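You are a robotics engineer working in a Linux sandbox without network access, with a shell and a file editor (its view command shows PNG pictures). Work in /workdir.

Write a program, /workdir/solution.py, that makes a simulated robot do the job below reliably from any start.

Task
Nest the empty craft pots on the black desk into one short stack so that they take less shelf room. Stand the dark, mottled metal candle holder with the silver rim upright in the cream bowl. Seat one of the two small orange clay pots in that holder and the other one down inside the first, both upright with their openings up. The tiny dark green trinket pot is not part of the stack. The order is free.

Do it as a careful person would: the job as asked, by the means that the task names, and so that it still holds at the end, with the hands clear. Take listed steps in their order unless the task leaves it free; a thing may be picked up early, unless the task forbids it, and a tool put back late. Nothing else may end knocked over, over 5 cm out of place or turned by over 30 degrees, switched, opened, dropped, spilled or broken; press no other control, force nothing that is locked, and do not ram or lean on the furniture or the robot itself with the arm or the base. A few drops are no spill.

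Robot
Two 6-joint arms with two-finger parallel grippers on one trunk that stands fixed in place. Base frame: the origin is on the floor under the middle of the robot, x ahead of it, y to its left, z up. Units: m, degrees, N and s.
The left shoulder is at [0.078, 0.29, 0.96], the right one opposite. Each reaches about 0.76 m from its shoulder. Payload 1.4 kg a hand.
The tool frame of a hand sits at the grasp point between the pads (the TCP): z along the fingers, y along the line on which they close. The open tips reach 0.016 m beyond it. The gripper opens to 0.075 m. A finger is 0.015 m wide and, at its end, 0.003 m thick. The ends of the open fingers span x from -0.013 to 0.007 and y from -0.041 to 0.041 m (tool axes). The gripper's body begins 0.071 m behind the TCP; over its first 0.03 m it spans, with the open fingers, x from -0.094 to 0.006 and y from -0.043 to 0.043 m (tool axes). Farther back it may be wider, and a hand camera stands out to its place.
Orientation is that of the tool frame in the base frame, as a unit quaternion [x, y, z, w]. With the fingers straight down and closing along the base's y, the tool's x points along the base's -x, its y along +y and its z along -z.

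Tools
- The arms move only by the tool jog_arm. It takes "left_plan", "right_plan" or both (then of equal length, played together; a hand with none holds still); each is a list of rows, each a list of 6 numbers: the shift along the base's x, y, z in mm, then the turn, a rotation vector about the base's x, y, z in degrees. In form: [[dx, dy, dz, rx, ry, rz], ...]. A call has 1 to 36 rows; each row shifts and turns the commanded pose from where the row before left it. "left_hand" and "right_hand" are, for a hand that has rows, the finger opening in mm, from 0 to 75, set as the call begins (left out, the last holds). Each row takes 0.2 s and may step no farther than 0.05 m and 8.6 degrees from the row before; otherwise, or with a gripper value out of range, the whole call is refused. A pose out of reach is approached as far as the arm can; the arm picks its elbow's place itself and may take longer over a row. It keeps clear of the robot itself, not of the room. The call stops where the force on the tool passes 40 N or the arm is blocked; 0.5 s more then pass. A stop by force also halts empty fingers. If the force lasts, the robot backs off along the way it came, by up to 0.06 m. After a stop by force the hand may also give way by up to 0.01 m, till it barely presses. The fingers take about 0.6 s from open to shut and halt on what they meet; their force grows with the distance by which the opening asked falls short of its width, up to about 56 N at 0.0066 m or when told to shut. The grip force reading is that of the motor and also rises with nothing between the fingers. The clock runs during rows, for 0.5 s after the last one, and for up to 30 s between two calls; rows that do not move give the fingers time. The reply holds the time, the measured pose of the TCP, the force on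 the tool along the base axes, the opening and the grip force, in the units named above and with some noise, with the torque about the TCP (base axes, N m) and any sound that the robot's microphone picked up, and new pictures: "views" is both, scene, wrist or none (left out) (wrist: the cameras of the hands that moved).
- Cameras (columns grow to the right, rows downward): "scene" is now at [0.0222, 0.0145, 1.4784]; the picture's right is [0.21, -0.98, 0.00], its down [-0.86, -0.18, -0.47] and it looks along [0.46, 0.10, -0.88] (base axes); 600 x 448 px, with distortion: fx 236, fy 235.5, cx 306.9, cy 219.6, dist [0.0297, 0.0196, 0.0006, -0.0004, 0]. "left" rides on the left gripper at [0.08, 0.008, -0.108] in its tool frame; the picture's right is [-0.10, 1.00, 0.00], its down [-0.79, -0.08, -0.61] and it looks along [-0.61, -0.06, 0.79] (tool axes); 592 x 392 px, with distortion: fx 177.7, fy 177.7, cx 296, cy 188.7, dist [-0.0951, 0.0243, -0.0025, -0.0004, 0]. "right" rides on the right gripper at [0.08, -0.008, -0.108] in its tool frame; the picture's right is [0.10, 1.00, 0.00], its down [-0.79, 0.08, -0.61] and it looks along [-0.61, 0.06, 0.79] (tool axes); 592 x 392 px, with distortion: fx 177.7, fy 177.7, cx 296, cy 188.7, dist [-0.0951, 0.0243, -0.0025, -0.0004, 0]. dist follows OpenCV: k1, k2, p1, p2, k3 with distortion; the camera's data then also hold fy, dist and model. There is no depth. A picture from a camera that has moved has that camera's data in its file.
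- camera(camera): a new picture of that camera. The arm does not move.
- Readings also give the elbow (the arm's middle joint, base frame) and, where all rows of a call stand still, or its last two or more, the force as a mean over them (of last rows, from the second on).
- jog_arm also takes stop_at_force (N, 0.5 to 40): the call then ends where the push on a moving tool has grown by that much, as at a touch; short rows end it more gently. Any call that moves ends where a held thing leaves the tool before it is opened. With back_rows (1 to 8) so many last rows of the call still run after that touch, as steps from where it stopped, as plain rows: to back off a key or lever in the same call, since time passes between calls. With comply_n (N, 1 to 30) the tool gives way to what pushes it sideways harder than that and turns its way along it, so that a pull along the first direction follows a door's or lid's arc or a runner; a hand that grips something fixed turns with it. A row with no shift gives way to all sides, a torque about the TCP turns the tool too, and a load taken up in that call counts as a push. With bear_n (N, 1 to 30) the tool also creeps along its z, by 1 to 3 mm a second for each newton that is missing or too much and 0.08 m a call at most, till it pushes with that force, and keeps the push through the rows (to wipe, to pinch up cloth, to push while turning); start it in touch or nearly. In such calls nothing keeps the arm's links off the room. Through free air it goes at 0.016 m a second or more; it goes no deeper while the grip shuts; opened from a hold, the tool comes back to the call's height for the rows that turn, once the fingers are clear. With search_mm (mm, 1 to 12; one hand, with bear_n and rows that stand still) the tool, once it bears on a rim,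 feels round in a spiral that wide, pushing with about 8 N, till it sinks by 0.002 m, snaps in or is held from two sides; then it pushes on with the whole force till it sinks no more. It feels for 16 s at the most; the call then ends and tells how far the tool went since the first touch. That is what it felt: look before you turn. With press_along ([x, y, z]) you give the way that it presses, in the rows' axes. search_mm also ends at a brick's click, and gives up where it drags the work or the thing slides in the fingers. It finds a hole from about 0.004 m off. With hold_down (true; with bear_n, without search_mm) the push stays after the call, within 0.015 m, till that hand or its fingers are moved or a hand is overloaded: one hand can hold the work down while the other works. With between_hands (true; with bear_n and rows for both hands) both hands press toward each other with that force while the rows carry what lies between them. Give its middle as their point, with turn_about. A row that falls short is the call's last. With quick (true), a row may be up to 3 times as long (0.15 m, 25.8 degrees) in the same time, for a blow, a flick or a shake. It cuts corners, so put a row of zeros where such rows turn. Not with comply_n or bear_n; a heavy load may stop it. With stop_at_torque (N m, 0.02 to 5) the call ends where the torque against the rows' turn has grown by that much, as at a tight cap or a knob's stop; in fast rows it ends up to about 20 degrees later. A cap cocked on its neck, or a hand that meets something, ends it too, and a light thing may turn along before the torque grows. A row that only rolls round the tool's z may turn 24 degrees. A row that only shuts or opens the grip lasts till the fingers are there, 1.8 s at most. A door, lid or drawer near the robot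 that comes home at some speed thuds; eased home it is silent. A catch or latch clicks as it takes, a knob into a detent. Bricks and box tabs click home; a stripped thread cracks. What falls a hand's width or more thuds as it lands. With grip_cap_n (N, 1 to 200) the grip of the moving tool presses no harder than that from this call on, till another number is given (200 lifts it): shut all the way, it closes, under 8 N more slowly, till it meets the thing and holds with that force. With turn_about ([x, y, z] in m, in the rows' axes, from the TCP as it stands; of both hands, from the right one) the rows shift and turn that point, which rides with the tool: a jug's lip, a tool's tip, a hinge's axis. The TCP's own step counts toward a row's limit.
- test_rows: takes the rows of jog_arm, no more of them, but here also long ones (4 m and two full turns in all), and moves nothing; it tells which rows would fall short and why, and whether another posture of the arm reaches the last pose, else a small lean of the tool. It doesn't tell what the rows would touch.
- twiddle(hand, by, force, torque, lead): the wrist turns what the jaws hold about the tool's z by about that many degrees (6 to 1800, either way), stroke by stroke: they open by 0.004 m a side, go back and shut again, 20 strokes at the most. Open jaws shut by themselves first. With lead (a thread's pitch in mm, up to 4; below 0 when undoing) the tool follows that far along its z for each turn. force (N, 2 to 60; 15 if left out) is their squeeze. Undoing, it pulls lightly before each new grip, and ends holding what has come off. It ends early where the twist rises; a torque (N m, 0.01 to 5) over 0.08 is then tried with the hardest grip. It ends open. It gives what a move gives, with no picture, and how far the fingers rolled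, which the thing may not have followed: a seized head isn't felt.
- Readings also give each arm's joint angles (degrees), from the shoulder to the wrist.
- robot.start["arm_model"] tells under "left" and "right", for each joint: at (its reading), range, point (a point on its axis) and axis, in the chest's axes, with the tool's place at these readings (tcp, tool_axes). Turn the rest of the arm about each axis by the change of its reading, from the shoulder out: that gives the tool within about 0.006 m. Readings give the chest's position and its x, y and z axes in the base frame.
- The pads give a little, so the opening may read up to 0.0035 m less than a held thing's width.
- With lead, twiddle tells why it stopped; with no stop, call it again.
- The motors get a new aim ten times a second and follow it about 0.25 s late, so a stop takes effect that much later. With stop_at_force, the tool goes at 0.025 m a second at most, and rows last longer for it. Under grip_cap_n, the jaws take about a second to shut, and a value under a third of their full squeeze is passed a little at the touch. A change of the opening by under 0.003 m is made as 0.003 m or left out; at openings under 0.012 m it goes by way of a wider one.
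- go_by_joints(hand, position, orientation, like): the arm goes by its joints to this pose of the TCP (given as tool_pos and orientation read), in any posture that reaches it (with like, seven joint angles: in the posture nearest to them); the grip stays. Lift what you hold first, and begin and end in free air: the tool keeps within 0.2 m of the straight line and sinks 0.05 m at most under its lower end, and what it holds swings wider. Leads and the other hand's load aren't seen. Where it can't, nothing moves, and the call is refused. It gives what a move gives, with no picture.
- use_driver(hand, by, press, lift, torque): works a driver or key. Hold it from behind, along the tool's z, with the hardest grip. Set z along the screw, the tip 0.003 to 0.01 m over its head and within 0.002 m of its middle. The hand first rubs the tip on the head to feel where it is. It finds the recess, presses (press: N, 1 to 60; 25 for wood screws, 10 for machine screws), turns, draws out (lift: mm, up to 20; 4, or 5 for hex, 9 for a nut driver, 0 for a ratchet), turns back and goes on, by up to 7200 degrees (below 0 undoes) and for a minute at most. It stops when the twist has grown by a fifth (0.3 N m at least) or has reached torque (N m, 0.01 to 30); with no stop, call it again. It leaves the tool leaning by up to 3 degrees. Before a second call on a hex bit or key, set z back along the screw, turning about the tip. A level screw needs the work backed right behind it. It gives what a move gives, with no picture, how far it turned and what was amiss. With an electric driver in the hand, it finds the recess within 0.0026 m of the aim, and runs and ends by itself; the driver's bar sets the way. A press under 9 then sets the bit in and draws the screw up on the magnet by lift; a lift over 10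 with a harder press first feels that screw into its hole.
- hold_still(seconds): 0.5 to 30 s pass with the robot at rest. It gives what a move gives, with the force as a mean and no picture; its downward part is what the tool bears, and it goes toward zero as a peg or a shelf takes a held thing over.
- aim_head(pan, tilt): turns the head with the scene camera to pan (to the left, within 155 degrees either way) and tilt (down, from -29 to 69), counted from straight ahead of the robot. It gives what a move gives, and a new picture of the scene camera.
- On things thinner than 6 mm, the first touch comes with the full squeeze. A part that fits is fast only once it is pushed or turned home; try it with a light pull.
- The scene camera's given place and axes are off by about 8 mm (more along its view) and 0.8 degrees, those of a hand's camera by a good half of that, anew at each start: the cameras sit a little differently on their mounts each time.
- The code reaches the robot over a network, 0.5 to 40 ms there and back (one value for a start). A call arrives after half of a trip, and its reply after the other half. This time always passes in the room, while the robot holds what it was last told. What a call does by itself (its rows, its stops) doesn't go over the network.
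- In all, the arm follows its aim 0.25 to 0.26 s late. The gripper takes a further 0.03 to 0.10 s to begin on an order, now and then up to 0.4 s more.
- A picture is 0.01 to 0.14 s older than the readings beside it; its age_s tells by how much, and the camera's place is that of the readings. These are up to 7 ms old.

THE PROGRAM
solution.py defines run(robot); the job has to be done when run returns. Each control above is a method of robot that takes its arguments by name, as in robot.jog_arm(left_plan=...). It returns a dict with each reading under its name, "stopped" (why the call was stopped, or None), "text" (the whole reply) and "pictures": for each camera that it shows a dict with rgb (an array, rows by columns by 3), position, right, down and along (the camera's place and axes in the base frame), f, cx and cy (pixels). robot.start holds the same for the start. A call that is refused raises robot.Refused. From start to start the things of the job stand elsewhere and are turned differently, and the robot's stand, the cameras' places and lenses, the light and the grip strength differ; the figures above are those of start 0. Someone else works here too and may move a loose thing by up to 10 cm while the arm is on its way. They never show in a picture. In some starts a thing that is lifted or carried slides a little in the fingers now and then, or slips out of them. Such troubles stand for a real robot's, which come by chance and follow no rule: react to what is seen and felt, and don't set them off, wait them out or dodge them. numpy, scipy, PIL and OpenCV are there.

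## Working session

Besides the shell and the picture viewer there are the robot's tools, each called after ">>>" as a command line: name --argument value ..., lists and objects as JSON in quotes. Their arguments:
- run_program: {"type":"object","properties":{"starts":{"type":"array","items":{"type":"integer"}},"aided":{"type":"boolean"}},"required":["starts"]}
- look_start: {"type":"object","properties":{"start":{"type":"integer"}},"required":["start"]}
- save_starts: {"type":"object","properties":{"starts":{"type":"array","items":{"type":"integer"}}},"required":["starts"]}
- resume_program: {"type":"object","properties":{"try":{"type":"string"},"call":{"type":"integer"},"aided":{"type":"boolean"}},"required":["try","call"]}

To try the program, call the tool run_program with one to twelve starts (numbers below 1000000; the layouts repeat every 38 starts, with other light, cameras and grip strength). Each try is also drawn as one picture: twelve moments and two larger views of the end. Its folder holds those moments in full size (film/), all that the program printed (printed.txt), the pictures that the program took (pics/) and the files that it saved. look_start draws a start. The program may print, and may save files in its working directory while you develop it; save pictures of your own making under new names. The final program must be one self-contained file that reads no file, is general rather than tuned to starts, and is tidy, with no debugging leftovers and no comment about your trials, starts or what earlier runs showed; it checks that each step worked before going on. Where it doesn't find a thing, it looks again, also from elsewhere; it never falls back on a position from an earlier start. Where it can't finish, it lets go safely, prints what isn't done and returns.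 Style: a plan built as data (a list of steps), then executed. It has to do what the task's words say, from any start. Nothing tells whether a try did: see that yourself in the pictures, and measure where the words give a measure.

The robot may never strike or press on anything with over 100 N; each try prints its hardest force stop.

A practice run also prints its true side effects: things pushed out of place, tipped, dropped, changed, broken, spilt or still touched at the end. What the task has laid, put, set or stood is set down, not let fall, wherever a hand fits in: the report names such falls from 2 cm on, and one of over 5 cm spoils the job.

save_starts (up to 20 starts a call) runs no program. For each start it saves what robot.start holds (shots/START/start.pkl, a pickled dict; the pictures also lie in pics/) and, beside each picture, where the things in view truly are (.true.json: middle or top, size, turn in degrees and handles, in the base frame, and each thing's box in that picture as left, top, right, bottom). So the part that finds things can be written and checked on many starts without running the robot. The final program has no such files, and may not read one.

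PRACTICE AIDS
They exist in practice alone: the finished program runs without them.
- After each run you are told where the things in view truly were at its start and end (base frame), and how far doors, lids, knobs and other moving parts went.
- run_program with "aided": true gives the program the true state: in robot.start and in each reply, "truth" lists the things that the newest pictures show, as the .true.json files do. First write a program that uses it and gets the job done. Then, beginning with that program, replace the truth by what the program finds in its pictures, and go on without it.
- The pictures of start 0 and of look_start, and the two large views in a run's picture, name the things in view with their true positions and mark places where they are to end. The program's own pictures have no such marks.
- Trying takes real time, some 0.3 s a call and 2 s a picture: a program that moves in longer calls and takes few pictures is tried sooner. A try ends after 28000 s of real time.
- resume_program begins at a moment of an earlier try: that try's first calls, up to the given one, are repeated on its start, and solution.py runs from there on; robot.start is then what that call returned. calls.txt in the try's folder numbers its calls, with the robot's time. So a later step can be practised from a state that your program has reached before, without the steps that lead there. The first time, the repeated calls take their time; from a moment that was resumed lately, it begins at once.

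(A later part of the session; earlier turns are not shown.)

>>> run_program --starts '[0,1,2,3,4,5,7,8,9,10,11,12]' --aided true

```text
start 0: the program ran to its end; ended at 148 s after 85 calls; force stops 0; side effects: tower pots tipped; picture: runs/010_start0/film.png
truly, at the start (base frame, m): votive holder middle [0.665, -0.056, 0.771], turned 109.0 degrees; sorting bowl middle [0.539, 0.188, 0.762], turned -6.0 degrees; small clay pot middle [0.542, -0.031, 0.763], turned 15.0 degrees; small clay pot middle [0.378, 0.333, 0.763], turned 70.0 degrees; trinket pot lid middle [0.444, 0.447, 0.781], turned -45.0 degrees; trinket pot middle [0.444, 0.447, 0.757], turned -45.0 degrees
truly, at the end (base frame, m): votive holder middle [0.412, 0.053, 0.771], turned 112.0 degrees; sorting bowl middle [0.539, 0.188, 0.762], turned -6.0 degrees; small clay pot middle [0.542, -0.031, 0.763], turned 15.0 degrees; small clay pot middle [0.419, 0.303, 0.76], turned 6.0 degrees; trinket pot lid middle [0.444, 0.447, 0.781], turned -45.0 degrees; trinket pot middle [0.444, 0.447, 0.757], turned -45.0 degrees
plan 1s: holder>[42  6] r52; pot>holder l12; pot>pot r27; holder>bowl l12
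  !! call 67 t=107.8 ['stopped in row 11 (left hand): the held thing left the tool; the commanded pose is now the measured one']
Setback: the left arm stopped: stopped in row 11 (left hand): the held thing left the tool; the commanded pose is now the measured one
plan 1s: pot>holder l12; pot>pot r17; holder>bowl l12
Setback: the pot is not where it was
plan 1s: pot>holder l12; pot>pot r17; holder>bowl l12
Setback: the pot is not where it was
plan 1s: pot>holder l12; pot>pot r17; holder>bowl l12
Setback: the pot is not where it was
end tilts [('holder', 0), ('g bowl', 0), ('ay pot', 0), ('ay pot', 82)]

start 1: the program ran to its end; ended at 258 s after 169 calls; force stops 0; side effects: none; picture: runs/010_start1/film.png
truly, at the start (base frame, m): votive holder middle [0.622, -0.181, 0.771], turned -126.0 degrees; sorting bowl middle [0.61, 0.146, 0.762], turned 88.0 degrees; small clay pot middle [0.544, -0.037, 0.763], turned -167.0 degrees; small clay pot middle [0.436, 0.185, 0.763], turned 156.0 degrees; trinket pot lid middle [0.523, 0.31, 0.781], turned -45.0 degrees; trinket pot middle [0.523, 0.31, 0.757], turned -45.0 degrees
truly, at the end (base frame, m): votive holder middle [0.61, 0.147, 0.78], turned -35.0 degrees; sorting bowl middle [0.61, 0.146, 0.762], turned 87.0 degrees; small clay pot middle [0.602, 0.14, 0.802], turned -95.0 degrees; small clay pot middle [0.602, 0.141, 0.776], turned -168.0 degrees; trinket pot lid middle [0.523, 0.31, 0.781], turned -45.0 degrees; trinket pot middle [0.523, 0.31, 0.757], turned -45.0 degrees
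plan 1s: holder>[42  4] r27; pot>holder l12; pot>pot r22; holder>bowl l22
Done
end tilts [('holder', 2), ('g bowl', 0), ('ay pot', 3), ('ay pot', 2)]

start 2: the program ran to its end; ended at 218 s after 140 calls; force stops 0; side effects: none; picture: runs/010_start2/film.png
truly, at the start (base frame, m): votive holder middle [0.508, -0.103, 0.771], turned 172.0 degrees; sorting bowl middle [0.694, -0.107, 0.762], turned -75.0 degrees; small clay pot middle [0.451, 0.024, 0.763], turned -67.0 degrees; small clay pot middle [0.682, 0.083, 0.763], turned -28.0 degrees
truly, at the end (base frame, m): votive holder middle [0.695, -0.109, 0.78], turned -175.0 degrees; sorting bowl middle [0.694, -0.107, 0.762], turned -75.0 degrees; small clay pot middle [0.698, -0.113, 0.776], turned -84.0 degrees; small clay pot middle [0.698, -0.112, 0.803], turned -29.0 degrees
truly, parts that move: printer head clean button slides from 0 (shut) to 3 (open) mm: -0 at the start, -0 to -0 on the way, -0 at the end
plan 1s: pot>holder r17; pot>pot l52; holder>bowl r52
Done
end tilts [('holder', 4), ('g bowl', 0), ('ay pot', 4), ('ay pot', 2)]

start 3: the program ran to its end; ended at 416 s after 316 calls; force stops 0; side effects: none; picture: runs/010_start3/film.png
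truly, at the start (base frame, m): votive holder middle [0.82, -0.186, 0.771], turned -154.0 degrees; sorting bowl middle [0.684, -0.001, 0.762], turned 141.0 degrees; small clay pot middle [0.605, -0.156, 0.763], turned -22.0 degrees; small clay pot middle [0.637, 0.136, 0.763], turned -99.0 degrees
truly, at the end (base frame, m): votive holder middle [0.679, 0.005, 0.78], turned -108.0 degrees; sorting bowl middle [0.678, 0.005, 0.762], turned 142.0 degrees; small clay pot middle [0.686, 0.003, 0.777], turned 8.0 degrees; small clay pot middle [0.683, 0.004, 0.803], turned -117.0 degrees
plan 1s: holder>[44  0] r57N; pot>holder r22; pot>pot l32; holder>bowl l47
  !! call 46 t=67.9 ['stops so far: 1', 'stopped in row 2 (right hand): the arm was blocked (hand on something outside); the commanded pose is now the measured one']
Setback: the right arm stopped: stopped in row 2 (right hand): the arm was blocked (hand on something outside); the commanded pose is now the measured one
plan 1s: holder>[44  0] r47N; pot>holder r22; pot>pot l32; holder>bowl l47
Setback: the fingers do not get round the holder
plan 1s: holder>[44  0] r57N; pot>holder r27; pot>pot l32; holder>bowl l47
Setback: the bowl is not where it was
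Setback: not all things of the stack are to be seen
end tilts [('holder', 6), ('g bowl', 0), ('ay pot', 6), ('ay pot', 7)]

start 4: the program ran to its end; ended at 286 s after 197 calls; force stops 0; side effects: none; picture: runs/010_start4/film.png
truly, at the start (base frame, m): votive holder middle [0.728, -0.128, 0.771], turned -119.0 degrees; sorting bowl middle [0.755, 0.174, 0.762], turned 138.0 degrees; small clay pot middle [0.564, 0.061, 0.763], turned 118.0 degrees; small clay pot middle [0.441, 0.177, 0.763], turned -24.0 degrees; trinket pot lid middle [0.546, 0.404, 0.781], turned -45.0 degrees; trinket pot middle [0.546, 0.404, 0.757], turned -45.0 degrees
truly, at the end (base frame, m): votive holder middle [0.75, 0.177, 0.78], turned -24.0 degrees; sorting bowl middle [0.751, 0.176, 0.762], turned 138.0 degrees; small clay pot middle [0.748, 0.172, 0.802], turned 123.0 degrees; small clay pot middle [0.746, 0.173, 0.776], turned -15.0 degrees; trinket pot lid middle [0.546, 0.404, 0.781], turned -45.0 degrees; trinket pot middle [0.546, 0.404, 0.757], turned -45.0 degrees
plan 2s: holder>[38  0] r57; pot>holder l12; pot>pot l27; holder>bowl l57
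  !! call 35 t=57.3 ['stopped in row 9 (right hand): the held thing left the tool; the commanded pose is now the measured one']
Setback: the right arm stopped: stopped in row 9 (right hand): the held thing left the tool; the commanded pose is now the measured one
plan 1s: holder>[38  0] r57; pot>holder l12; pot>pot l27; holder>bowl l57
Done
end tilts [('holder', 4), ('g bowl', 0), ('ay pot', 4), ('ay pot', 4)]

start 5: the program ran to its end; ended at 276 s after 192 calls; force stops 0; side effects: none; picture: runs/010_start5/film.png
truly, at the start (base frame, m): votive holder middle [0.696, -0.238, 0.771], turned -106.0 degrees; sorting bowl middle [0.648, -0.023, 0.762], turned -160.0 degrees; small clay pot middle [0.402, -0.017, 0.763], turned -117.0 degrees; small clay pot middle [0.515, 0.182, 0.763], turned -8.0 degrees; trinket pot lid middle [0.472, 0.26, 0.781], turned -45.0 degrees; trinket pot middle [0.472, 0.26, 0.757], turned -45.0 degrees
truly, at the end (base frame, m): votive holder middle [0.65, -0.023, 0.779], turned -83.0 degrees; sorting bowl middle [0.648, -0.023, 0.762], turned -160.0 degrees; small clay pot middle [0.643, -0.022, 0.775], turned -104.0 degrees; small clay pot middle [0.64, -0.021, 0.801], turned -46.0 degrees; trinket pot lid middle [0.472, 0.26, 0.781], turned -45.0 degrees; trinket pot middle [0.472, 0.26, 0.757], turned -45.0 degrees
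plan 1s: holder>[38 10] r42; pot>holder l12; pot>pot l12; holder>bowl r47
Done
end tilts [('holder', 7), ('g bowl', 0), ('ay pot', 7), ('ay pot', 8)]

start 7: the program ran to its end; ended at 276 s after 183 calls; force stops 0; side effects: none; picture: runs/010_start7/film.png
truly, at the start (base frame, m): votive holder middle [0.556, -0.243, 0.771], turned -159.0 degrees; sorting bowl middle [0.619, 0.052, 0.762], turned -79.0 degrees; small clay pot middle [0.497, -0.098, 0.763], turned -177.0 degrees; small clay pot middle [0.56, 0.198, 0.763], turned 101.0 degrees
truly, at the end (base frame, m): votive holder middle [0.633, 0.068, 0.78], turned -129.0 degrees; sorting bowl middle [0.63, 0.064, 0.762], turned -83.0 degrees; small clay pot middle [0.635, 0.058, 0.775], turned -145.0 degrees; small clay pot middle [0.633, 0.055, 0.801], turned 97.0 degrees
plan 1s: holder>[ 50 -20] r12; pot>holder r12; pot>pot l47; holder>bowl r42
  !! call 136 t=198.5 ['stopped in row 9 (right hand): the held thing left the tool; the commanded pose is now the measured one']
Setback: the right arm stopped: stopped in row 9 (right hand): the held thing left the tool; the commanded pose is now the measured one
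plan 0s: holder>bowl r47
Done
end tilts [('holder', 8), ('g bowl', 0), ('ay pot', 8), ('ay pot', 9)]

start 8: the program ran to its end; ended at 340 s after 236 calls; force stops 0; side effects: none; picture: runs/010_start8/film.png
truly, at the start (base frame, m): votive holder middle [0.538, -0.09, 0.771], turned -142.0 degrees; sorting bowl middle [0.723, 0.02, 0.762], turned 133.0 degrees; small clay pot middle [0.399, 0.053, 0.763], turned -170.0 degrees; small clay pot middle [0.495, 0.251, 0.763], turned -23.0 degrees
truly, at the end (base frame, m): votive holder middle [0.699, 0.038, 0.78], turned -165.0 degrees; sorting bowl middle [0.699, 0.038, 0.762], turned 133.0 degrees; small clay pot middle [0.706, 0.041, 0.776], turned 130.0 degrees; small clay pot middle [0.706, 0.043, 0.802], turned -49.0 degrees
plan 2s: pot>holder r17; pot>pot l42; bowl>[70  4] l42N; holder>bowl l57
  !! call 145 t=212.2 ['stopped in row 10 (left hand): the held thing left the tool; the commanded pose is now the measured one']
Setback: the left arm stopped: stopped in row 10 (left hand): the held thing left the tool; the commanded pose is now the measured one
plan 0s: holder>bowl l57
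Done
end tilts [('holder', 1), ('g bowl', 0), ('ay pot', 1), ('ay pot', 6)]

start 9: the program ran to its end; ended at 199 s after 150 calls; force stops 0; side effects: none; picture: runs/010_start9/film.png
truly, at the start (base frame, m): votive holder middle [0.563, 0.058, 0.771], turned -123.0 degrees; sorting bowl middle [0.621, 0.241, 0.762], turned 48.0 degrees; small clay pot middle [0.433, -0.027, 0.763], turned 72.0 degrees; small clay pot middle [0.452, 0.212, 0.763], turned -39.0 degrees; trinket pot lid middle [0.389, 0.431, 0.781], turned -45.0 degrees; trinket pot middle [0.389, 0.431, 0.757], turned -45.0 degrees
truly, at the end (base frame, m): votive holder middle [0.62, 0.242, 0.78], turned -105.0 degrees; sorting bowl middle [0.621, 0.241, 0.762], turned 48.0 degrees; small clay pot middle [0.62, 0.233, 0.775], turned 112.0 degrees; small clay pot middle [0.621, 0.232, 0.804], turned -38.0 degrees; trinket pot lid middle [0.389, 0.431, 0.781], turned -45.0 degrees; trinket pot middle [0.389, 0.431, 0.757], turned -45.0 degrees
plan 1s: pot>holder l27; pot>pot l27; holder>bowl l32
Done
end tilts [('holder', 4), ('g bowl', 0), ('ay pot', 4), ('ay pot', 5)]

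start 10: the program ran to its end; ended at 250 s after 171 calls; force stops 0; side effects: none; picture: runs/010_start10/film.png
truly, at the start (base frame, m): votive holder middle [0.767, -0.022, 0.771], turned 58.0 degrees; sorting bowl middle [0.753, 0.193, 0.762], turned 138.0 degrees; small clay pot middle [0.636, 0.021, 0.763], turned 133.0 degrees; small clay pot middle [0.617, 0.223, 0.763], turned -125.0 degrees; trinket pot lid middle [0.617, 0.405, 0.781], turned -45.0 degrees; trinket pot middle [0.617, 0.405, 0.757], turned -45.0 degrees
truly, at the end (base frame, m): votive holder middle [0.754, 0.194, 0.78], turned 67.0 degrees; sorting bowl middle [0.754, 0.193, 0.762], turned 138.0 degrees; small clay pot middle [0.758, 0.19, 0.802], turned 129.0 degrees; small clay pot middle [0.757, 0.19, 0.776], turned -100.0 degrees; trinket pot lid middle [0.617, 0.405, 0.781], turned -45.0 degrees; trinket pot middle [0.617, 0.405, 0.757], turned -45.0 degrees
plan 1s: holder>[38  0] r57N; pot>holder l27; pot>pot l42; holder>bowl l62
Done
end tilts [('holder', 1), ('g bowl', 0), ('ay pot', 1), ('ay pot', 1)]

start 11: the program ran to its end; ended at 262 s after 173 calls; force stops 0; side effects: none; picture: runs/010_start11/film.png
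truly, at the start (base frame, m): votive holder middle [0.724, -0.008, 0.771], turned 158.0 degrees; sorting bowl middle [0.551, 0.194, 0.762], turned 127.0 degrees; small clay pot middle [0.54, -0.017, 0.763], turned 15.0 degrees; small clay pot middle [0.401, 0.344, 0.763], turned 114.0 degrees; trinket pot lid middle [0.474, 0.488, 0.781], turned -45.0 degrees
truly, at the end (base frame, m): votive holder middle [0.55, 0.196, 0.78], turned -162.0 degrees; sorting bowl middle [0.551, 0.195, 0.762], turned 127.0 degrees; small clay pot middle [0.546, 0.192, 0.802], turned 48.0 degrees; small clay pot middle [0.546, 0.194, 0.776], turned 111.0 degrees; trinket pot lid middle [0.474, 0.488, 0.781], turned -45.0 degrees; trinket pot middle [0.474, 0.488, 0.757], turned -45.0 degrees
plan 1s: holder>[46  8] l47N; pot>holder l12; pot>pot r27; holder>bowl l12
Done
end tilts [('holder', 3), ('g bowl', 0), ('ay pot', 3), ('ay pot', 3)]

start 12: the program ran to its end; ended at 40 s after 18 calls; force stops 0; side effects: none; picture: runs/010_start12/film.png
truly, at the start (base frame, m): votive holder middle [0.803, -0.159, 0.771], turned -71.0 degrees; sorting bowl middle [0.706, 0.075, 0.762], turned 103.0 degrees; small clay pot middle [0.66, -0.126, 0.763], turned 97.0 degrees; small clay pot middle [0.598, -0.011, 0.763], turned -139.0 degrees; trinket pot lid middle [0.613, 0.207, 0.781], turned -45.0 degrees; trinket pot middle [0.613, 0.207, 0.757], turned -45.0 degrees
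truly, at the end (base frame, m): votive holder middle [0.803, -0.159, 0.771], turned -71.0 degrees; sorting bowl middle [0.706, 0.075, 0.762], turned 103.0 degrees; small clay pot middle [0.66, -0.126, 0.763], turned 97.0 degrees; small clay pot middle [0.598, -0.011, 0.763], turned -139.0 degrees
Setback: no arm can get at everything
Setback: no arm can get at everything
Setback: no arm can get at everything
Setback: no arm can get at everything
end tilts [('holder', 0), ('g bowl', 0), ('ay pot', 0), ('ay pot', 0)]
```

```bash
cd /workdir && cat build.sh && wc -l src/*.py && cat src/a_vision.py
```

```text
#!/bin/sh
cd /workdir
if [ "$1" = clean ]; then cat src/a_vision.py src/b_hand.py src/c_plan.py src/d_job.py > solution.py
else cat src/a_vision.py src/b_hand.py src/c_plan.py src/d_job.py src/z_debug.py > solution.py; fi
python3 -m py_compile solution.py
  407 src/a_vision.py
  296 src/b_hand.py
  149 src/c_plan.py
  297 src/d_job.py
   25 src/x_probe.py
  106 src/z_debug.py
 1280 total
"""Nest two clay pots in the candle holder and stand the holder in the bowl.

The head camera maps the desk.  The hands' cameras then fit the things'
outlines, which gives both where a thing is and how far the hand truly is from
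its reading.  The job is a list of steps; each one is checked by eye, and the
list is made anew from a fresh map whenever a step fails.
"""
from dataclasses import dataclass, field, replace

import cv2
import numpy as np
from scipy.spatial.transform import Rotation

DESK = 0.74
UP = np.array([0.0, 0.0, 1.0])


# ---------------------------------------------------------------- geometry

def unit(v):
    return v / max(np.linalg.norm(v), 1e-9)


def turn(rotvec):
    return Rotation.from_rotvec(rotvec).as_matrix()


def rotvec(matrix):
    return Rotation.from_matrix(matrix).as_rotvec()


def swing(a, b):
    """The shortest turn, as a rotation vector, that takes direction a to b."""
    normal = np.cross(a, b)
    size = np.linalg.norm(normal)
    return np.arctan2(size, a @ b) * (normal / size if size > 1e-9 else np.array([1.0, 0, 0]))


def angle(a, b):
    return np.degrees(np.linalg.norm(swing(a, b)))


def heading(degrees):
    return np.array([np.cos(np.radians(degrees)), np.sin(np.radians(degrees)), 0.0])


def apart(a, b):
    return np.hypot(a[0] - b[0], a[1] - b[1])


def without(things, thing):
    return [t for t in things if t is not thing]


def grid(*axes):
    return np.stack(np.meshgrid(*axes, indexing="ij"), -1).reshape(-1, len(axes))


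def ring(radius, height, count=36):
    t = np.linspace(0, 2 * np.pi, count, endpoint=False)
    return np.c_[radius * np.cos(t), radius * np.sin(t), np.full(count, height)]


def attitude(yaw, tilt, roll=0.0):
    """Tool axes with the fingers leaning from straight down toward heading yaw."""
    return Rotation.from_euler("ZYZ", [yaw, 180 - tilt, roll], degrees=True).as_matrix()


# ------------------------------------------------------------------ things

@dataclass(frozen=True)
class Shape:
    """A round thing.  Its outline is given by rings (radius, height over the foot).
    What is seated in it has its foot at seat, give or take play (height, lean)."""
    radius: float
    height: float
    foot: float
    cue: str
    solids: tuple
    mouth: tuple = None
    seat: float = 0.0
    play: tuple = None


POT = Shape(0.027, 0.047, 0.017, "red",
            (((0.0267, 0.046), (0.0265, 0.036)), ((0.0233, 0.036), (0.017, 0.0))), (0.0263, 0.0463), 0.026, (0.002, 3))
HOLDER = Shape(0.042, 0.062, 0.042, "dark", (((0.0417, 0.0616), (0.0415, 0.0)),), (0.0386, 0.062), 0.0035, (0.0005, 1))
BOWL = Shape(0.064, 0.043, 0.046, "light", (), (0.0642, 0.042), 0.009, (0.0015, 5))
TRINKET = Shape(0.026, 0.052, 0.026, "dark",
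                (((0.014, 0.0), (0.024, 0.012), (0.026, 0.022), (0.019, 0.035), (0.006, 0.046)),))


@dataclass(eq=False)
class Thing:
    """pos is the middle of its foot; on is what it is seated in."""
    name: str
    shape: Shape
    pos: np.ndarray
    axis: np.ndarray = field(default_factory=UP.copy)
    on: "Thing" = None

    def points(self, local):
        return np.asarray(local) @ turn(swing(UP, self.axis)).T + self.pos

    def at(self, height):
        return self.pos + height * self.axis

    @property
    def middle(self):
        return self.at(self.shape.height / 2)

    @property
    def top(self):
        return self.at(self.shape.height)

    @property
    def seat(self):
        return self.at(self.shape.seat)

    @property
    def root(self):
        return self.on.root if self.on else self

    def rides(self, other):
        return self.on is not None and (self.on is other or self.on.rides(other))

    def follow(self, before, after):
        """Move as if fixed to a thing that went from one pose to another."""
        rotation = turn(swing(before.axis, after.axis))
        self.pos, self.axis = after.pos + rotation @ (self.pos - before.pos), rotation @ self.axis

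    def move(self, to, things):
        """Take on another pose, together with all that is seated in it."""
        before = replace(self)
        for thing in things:
            if thing is self or thing.rides(self):
                thing.follow(before, to)

    def hides(self, points, eye):
        """Which of the points this thing's wall or floor hides from the eye."""
        shape = self.shape
        rays = points[:, None] + np.linspace(0.004, 1, 120)[:, None] * (eye - points)[:, None] - self.pos
        height = rays @ self.axis
        across = np.linalg.norm(rays - height[..., None] * self.axis, axis=2)
        level = (height > 0) & (height < shape.height + 0.002)
        inside = across < shape.foot + (shape.radius - shape.foot) * np.minimum(1, 1.3 * height / shape.height)
        from_outside = (level & ~inside).any(1) | (height[:, 0] < 0)
        return (level & inside).any(1) & from_outside


# ------------------------------------------------------------------ vision

@dataclass
class Outline:
    """Points in a thing's frame, their outward normals in the picture, and the share of the whole that they are."""
    cue: str
    points: np.ndarray
    normals: np.ndarray
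    share: float


class View:
    """A picture, its camera, and the cues in which the things stand out."""

    def __init__(self, picture):
        self.rgb = np.asarray(picture["rgb"], np.float32)
        self.pos = np.array(picture["position"], float)
        axes = np.array([picture["right"], picture["down"], picture["along"]], float).T
        self.rot = Rotation.from_matrix(axes).as_matrix()
        self.lens = np.array([[picture["f"], 0, picture["cx"]],
                              [0, picture.get("fy", picture["f"]), picture["cy"]], [0, 0, 1]], float)
        self.dist = np.array(picture.get("dist", np.zeros(5)), float)
        soft = cv2.GaussianBlur(self.rgb, (0, 0), 0.7)
        light = np.sqrt(soft.mean(2) + 10) / 4.5
        redness = (soft[..., 0] - soft[..., 1]) / (soft[..., 0] + soft[..., 1] + 20)
        glow = np.sqrt(np.maximum(soft[..., 0] - 0.8 * soft[..., 1], 0) + 5) / 4.5
        self.cues = {"light": light, "dark": -light, "red": 3 * np.clip(redness, 0.03, 0.3), "glow": glow}
        self.free = np.zeros(light.shape, np.float32)
        self.free[4:-4, 4:-4] = 1

    def pixels(self, points):
        local = (np.asarray(points) - self.pos) @ self.rot
        depth = np.maximum(local[..., 2], 0.25 * np.linalg.norm(local, axis=-1))
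        x, y = local[..., 0] / depth, local[..., 1] / depth
        k1, k2, p1, p2, k3 = self.dist
        r = x * x + y * y
        gain = 1 + r * (k1 + r * (k2 + r * k3))
        bent = np.stack([x * gain + 2 * p1 * x * y + p2 * (r + 2 * x * x),
                         y * gain + p1 * (r + 2 * y * y) + 2 * p2 * x * y], -1)
        return bent * self.lens.diagonal()[:2] + self.lens[:2, 2]

    def ray(self, pixel):
        flat = cv2.undistortPointsIter(np.array([[pixel]], float), self.lens, self.dist, None, None, (3, 40, 1e-6))
        return unit(self.rot @ np.append(flat.ravel(), 1))

    def on_level(self, pixel, z):
        ray = self.ray(pixel)
        return self.pos + ray * (z - self.pos[2]) / min(ray[2], -0.05)

    @staticmethod
    def sample(image, pixels):
        pixels = np.atleast_2d(pixels).astype(np.float32)
        flat = pixels.reshape(len(pixels), -1, 2)
        values = cv2.remap(image, flat[..., 0], flat[..., 1], cv2.INTER_LINEAR)
        return values.reshape(pixels.shape[:-1] + image.shape[2:])

    def cover(self, points):
        """Leave out of all fits what lies behind these points' hull."""
        cv2.fillConvexPoly(self.free, cv2.convexHull(self.pixels(points).astype(np.int32)), 0)

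    def hull(self, thing, rings):
        local = np.vstack([ring(*r) for r in rings])
        pixels = self.pixels(thing.points(local)).astype(np.float32)
        order = cv2.convexHull(pixels, returnPoints=False).ravel()
        return local[order], pixels[order]

    def features(self, thing, others):
        """The cue, the solids and the mouth by which a thing shows from here.  Of a pot down in the holder
        only the lip is lit.  From above, the holder's wall mirrors the bowl; from the side, it has no mouth."""
        shape = thing.shape
        steep = unit(self.pos - thing.top) @ thing.axis
        if shape is POT:
            sunk = any(o.shape is HOLDER and np.linalg.norm(o.at(0.052) - thing.top) < 0.02 for o in others)
            return ("glow", (), shape.mouth) if sunk else (shape.cue, shape.solids, None)
        if shape is HOLDER:
            mirrors = steep > 0.6 and any(o.shape is BOWL and apart(o.pos, thing.pos) < 0.08 for o in others)
            return shape.cue, () if mirrors else shape.solids, shape.mouth if steep > 0.12 else None
        return shape.cue, shape.solids, shape.mouth

    def outline(self, thing, others=(), count=48):
        """The part of a thing's outline that nothing hides."""
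        cue, solids, mouth = self.features(thing, others)
        loops = [self.hull(thing, rings) for rings in solids + (((mouth,),) if mouth else ())]
        polygons = [pixels for _, pixels in loops[:len(solids)]]
        alike = [self.hull(o, rings)[1] for o in others if o.shape is thing.shape for rings in solids]
        points, normals, total = [], [], 0
        for index, (local, pixels) in enumerate(loops):
            number = count * 3 // 2 if index == len(solids) else count * 2 // 3 if mouth else count
            steps = np.roll(pixels, -1, 0) - pixels
            lengths = np.linalg.norm(steps, axis=1) + 1e-9
            ends = np.cumsum(lengths)
            along = (np.arange(number) + 0.5) / number * ends[-1]
            side = np.searchsorted(ends, along)
            part = (1 - (ends[side] - along) / lengths[side])[:, None]
            spots = local[side] + part * (np.roll(local, -1, 0) - local)[side]
            seen = (pixels[side] + part * steps[side]).tolist()

            def clear_of(polygon, margin):
                return np.array([cv2.pointPolygonTest(polygon, p, True) < -margin for p in seen])

            keep = np.ones(number, bool)
            if index < len(solids):
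                for polygon in polygons[:index] + polygons[index + 1:]:
                    keep &= clear_of(polygon, 0.7)
                if mouth:
                    keep &= spots[:, 2] < mouth[1] - 0.004
            total += keep.sum()
            for polygon in alike:
                keep &= clear_of(polygon, 2.0)
            points.append(spots[keep])
            normals.append((steps[side][:, ::-1] * [1, -1] / lengths[side, None])[keep])
        points, normals = np.vstack(points), np.vstack(normals)
        if len(points):
            world = thing.points(points)
            keep = self.sample(self.free, self.pixels(world)) > 0.99
            for other in others:
                keep &= ~other.hides(world, self.pos)
            points, normals = points[keep], normals[keep]
        return Outline(cue, points, normals, len(points) / max(total, 1))

    def edges(self, cue, pixels, normals, reach):
        """The nearest strong edge along each normal, and how clear it is (0 to 1)."""
        offsets = np.arange(-reach - 1, reach + 1.01, 0.5)
        values = self.sample(self.cues[cue], pixels[:, None] + offsets[:, None] * normals[:, None])
        falls, offsets = values[:, :-4] - values[:, 4:], offsets[2:-2]
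        best = np.argmax(falls * np.exp(-0.5 * (offsets / reach) ** 2), 1)
        inner = np.clip(best, 1, len(offsets) - 2)
        a, b, c = (falls[np.arange(len(pixels)), inner + k] for k in (-1, 0, 1))
        shift = offsets[inner] + 0.5 * np.clip(0.5 * (a - c) / np.minimum(a - 2 * b + c, -1e-6), -1, 1)
        return pixels + shift[:, None] * normals, np.clip(b / 0.18, 0, 1) * (best == inner)

    def contrast(self, outline, pixels):
        """For each placing of an outline (a row of pixels), how well its cue falls off across it."""
        inner, outer = (self.sample(self.cues[outline.cue], pixels + k * outline.normals) for k in (-1.4, 1.4))
        return (np.tanh((inner - outer) / 0.15) * self.sample(self.free, pixels)).mean(-1)


@dataclass
class Match:
    """A thing's outline and the picture's edges that go with it."""
    outline: Outline
    edges: np.ndarray
    weights: np.ndarray

    @classmethod
    def of(cls, view, thing, others, reach):
        outline = view.outline(thing, others)
        if len(outline.points) < 8:
            return None
        pixels = view.pixels(thing.points(outline.points))
        return cls(outline, *view.edges(outline.cue, pixels, outline.normals, reach))

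    def misses(self, view, world):
        return ((view.pixels(world) - self.edges) * self.outline.normals).sum(1)

    def quality(self, view, thing):
        return float(np.mean(self.weights * (np.abs(self.misses(view, thing.points(self.outline.points))) < 1.2)))

    def slopes(self, view, thing):
        world = thing.points(self.outline.points)
        misses = self.misses(view, world)
        slopes = np.array([self.misses(view, world + 1e-5 * e) - misses for e in np.eye(3)]).T / 1e-5
        return world, misses, slopes


@dataclass
class Fit:
    thing: Thing
    match: Match = None
    quality: float = 0.0

    @property
    def share(self):
        return self.match.outline.share if self.match else 0.0


def nudged(thing, step):
    """A thing shifted, and turned about its middle."""
    axis = turn(step[3:]) @ thing.axis
    return replace(thing, pos=thing.middle + step[:3] - axis * thing.shape.height / 2, axis=axis)


def leeway(shift, lean):
    """The six ways in which a pose may be off, as columns of shift and turn."""
    return np.diag(np.r_[np.broadcast_to(shift, 3), np.radians(np.broadcast_to(lean, 3))])


def snap(view, guess, others, modes, reaches=(3, 2, 2)):
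    """Fit a thing to the edges near its guessed outline, within the leeway given by modes."""
    thing, amounts = guess, np.zeros(6)
    for reach in reaches:
        match = Match.of(view, thing, others, reach)
        if match is None:
            return Fit(thing)
        for _ in range(2):
            world, misses, slopes = match.slopes(view, thing)
            jacobian = np.c_[slopes, np.cross(world - thing.middle, slopes)] @ modes
            weighted = jacobian.T * (match.weights / (1 + (misses / (0.35 * reach)) ** 2))
            amounts -= np.linalg.solve(weighted @ jacobian + np.eye(6), weighted @ misses + amounts)
            thing = nudged(guess, modes @ amounts)
    return Fit(thing, match, match.quality(view, thing))


def contrasts(view, guess, others, steps):
    """The contrast of a thing's outline after each of these shifts and turns."""
    outline = view.outline(guess, others, 28)
    if len(outline.points) < 6:
        return np.zeros(len(steps))
    arms = guess.points(outline.points) - guess.middle
    placings = arms @ turn(-steps[:, 3:]) + guess.middle + steps[:, None, :3]
    return view.contrast(outline, view.pixels(placings))


def sweep(view, guess, others, reach):
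    """The best place for a thing on its level, within reach of the guess, and the contrast there."""
    steps = grid(*[np.linspace(-reach, reach, 21)] * 2, *[[0]] * 4)
    scores = contrasts(view, guess, others, steps)
    return nudged(guess, steps[scores.argmax()]), scores.max()


def spot(view, guess, others, span):
    """Look for a thing within span pixels of its guessed place, nearer or farther too."""
    sight = guess.middle - view.pos
    across = unit(np.cross(sight, view.rot[:, 1]))
    axes = np.array([across, unit(np.cross(sight, across))]) * np.linalg.norm(sight) / view.lens[0, 0]
    tries = grid(*[np.arange(-span, span + 1, 1.8)] * 2, np.linspace(-1, 1, 5) * min(0.18, 0.04 + span / 200))
    steps = np.c_[tries @ np.vstack([axes, sight]), np.zeros_like(tries)]
    scores = contrasts(view, guess, others, steps) - 0.08 * (tries[:, :2] ** 2).sum(1) / span ** 2
    best = Fit(guess)
    for _ in range(3):
        index = scores.argmax()
        around = [nudged(o, steps[index]) if o.rides(guess) else o for o in others]
        fit = snap(view, nudged(guess, steps[index]), around, leeway(0.02, 4), (5, 3, 2, 2))
        best = max(best, fit, key=lambda f: f.quality)
        if best.quality > 0.75:
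            break
        scores[np.linalg.norm(tries - tries[index], axis=1) < 5] = -1
    return best


def fit_seated(view, thing, others):
    """Fit a seated thing where it was last seen or, if that is clearly better, anywhere in its seat."""
    base = thing.on
    height, lean = base.shape.play
    anywhere, _ = sweep(view, replace(thing, pos=base.seat, axis=base.axis), others, 0.003 if base.shape is POT else 0.012)
    near, far = (snap(view, guess, others, leeway((0.002, 0.002, height), lean)) for guess in (thing, anywhere))
    return far if far.quality > near.quality + 0.08 else near


def scan(view, shape, others=()):
    """The likeliest places of such a thing on the desk, with their contrast, best first."""
    tiles = grid(np.arange(0.3, 0.95, 0.1), np.arange(-0.55, 0.6, 0.1), [DESK])
    found = []
    for thing, score in sorted((sweep(view, Thing("", shape, tile), (), 0.05) for tile in tiles), key=lambda f: -f[1]):
        if all(apart(thing.pos, o.pos) > 0.8 * (shape.radius + o.shape.radius) for o in [*others, *(f[0] for f in found)]):
            found.append((thing, score))
    return found
```

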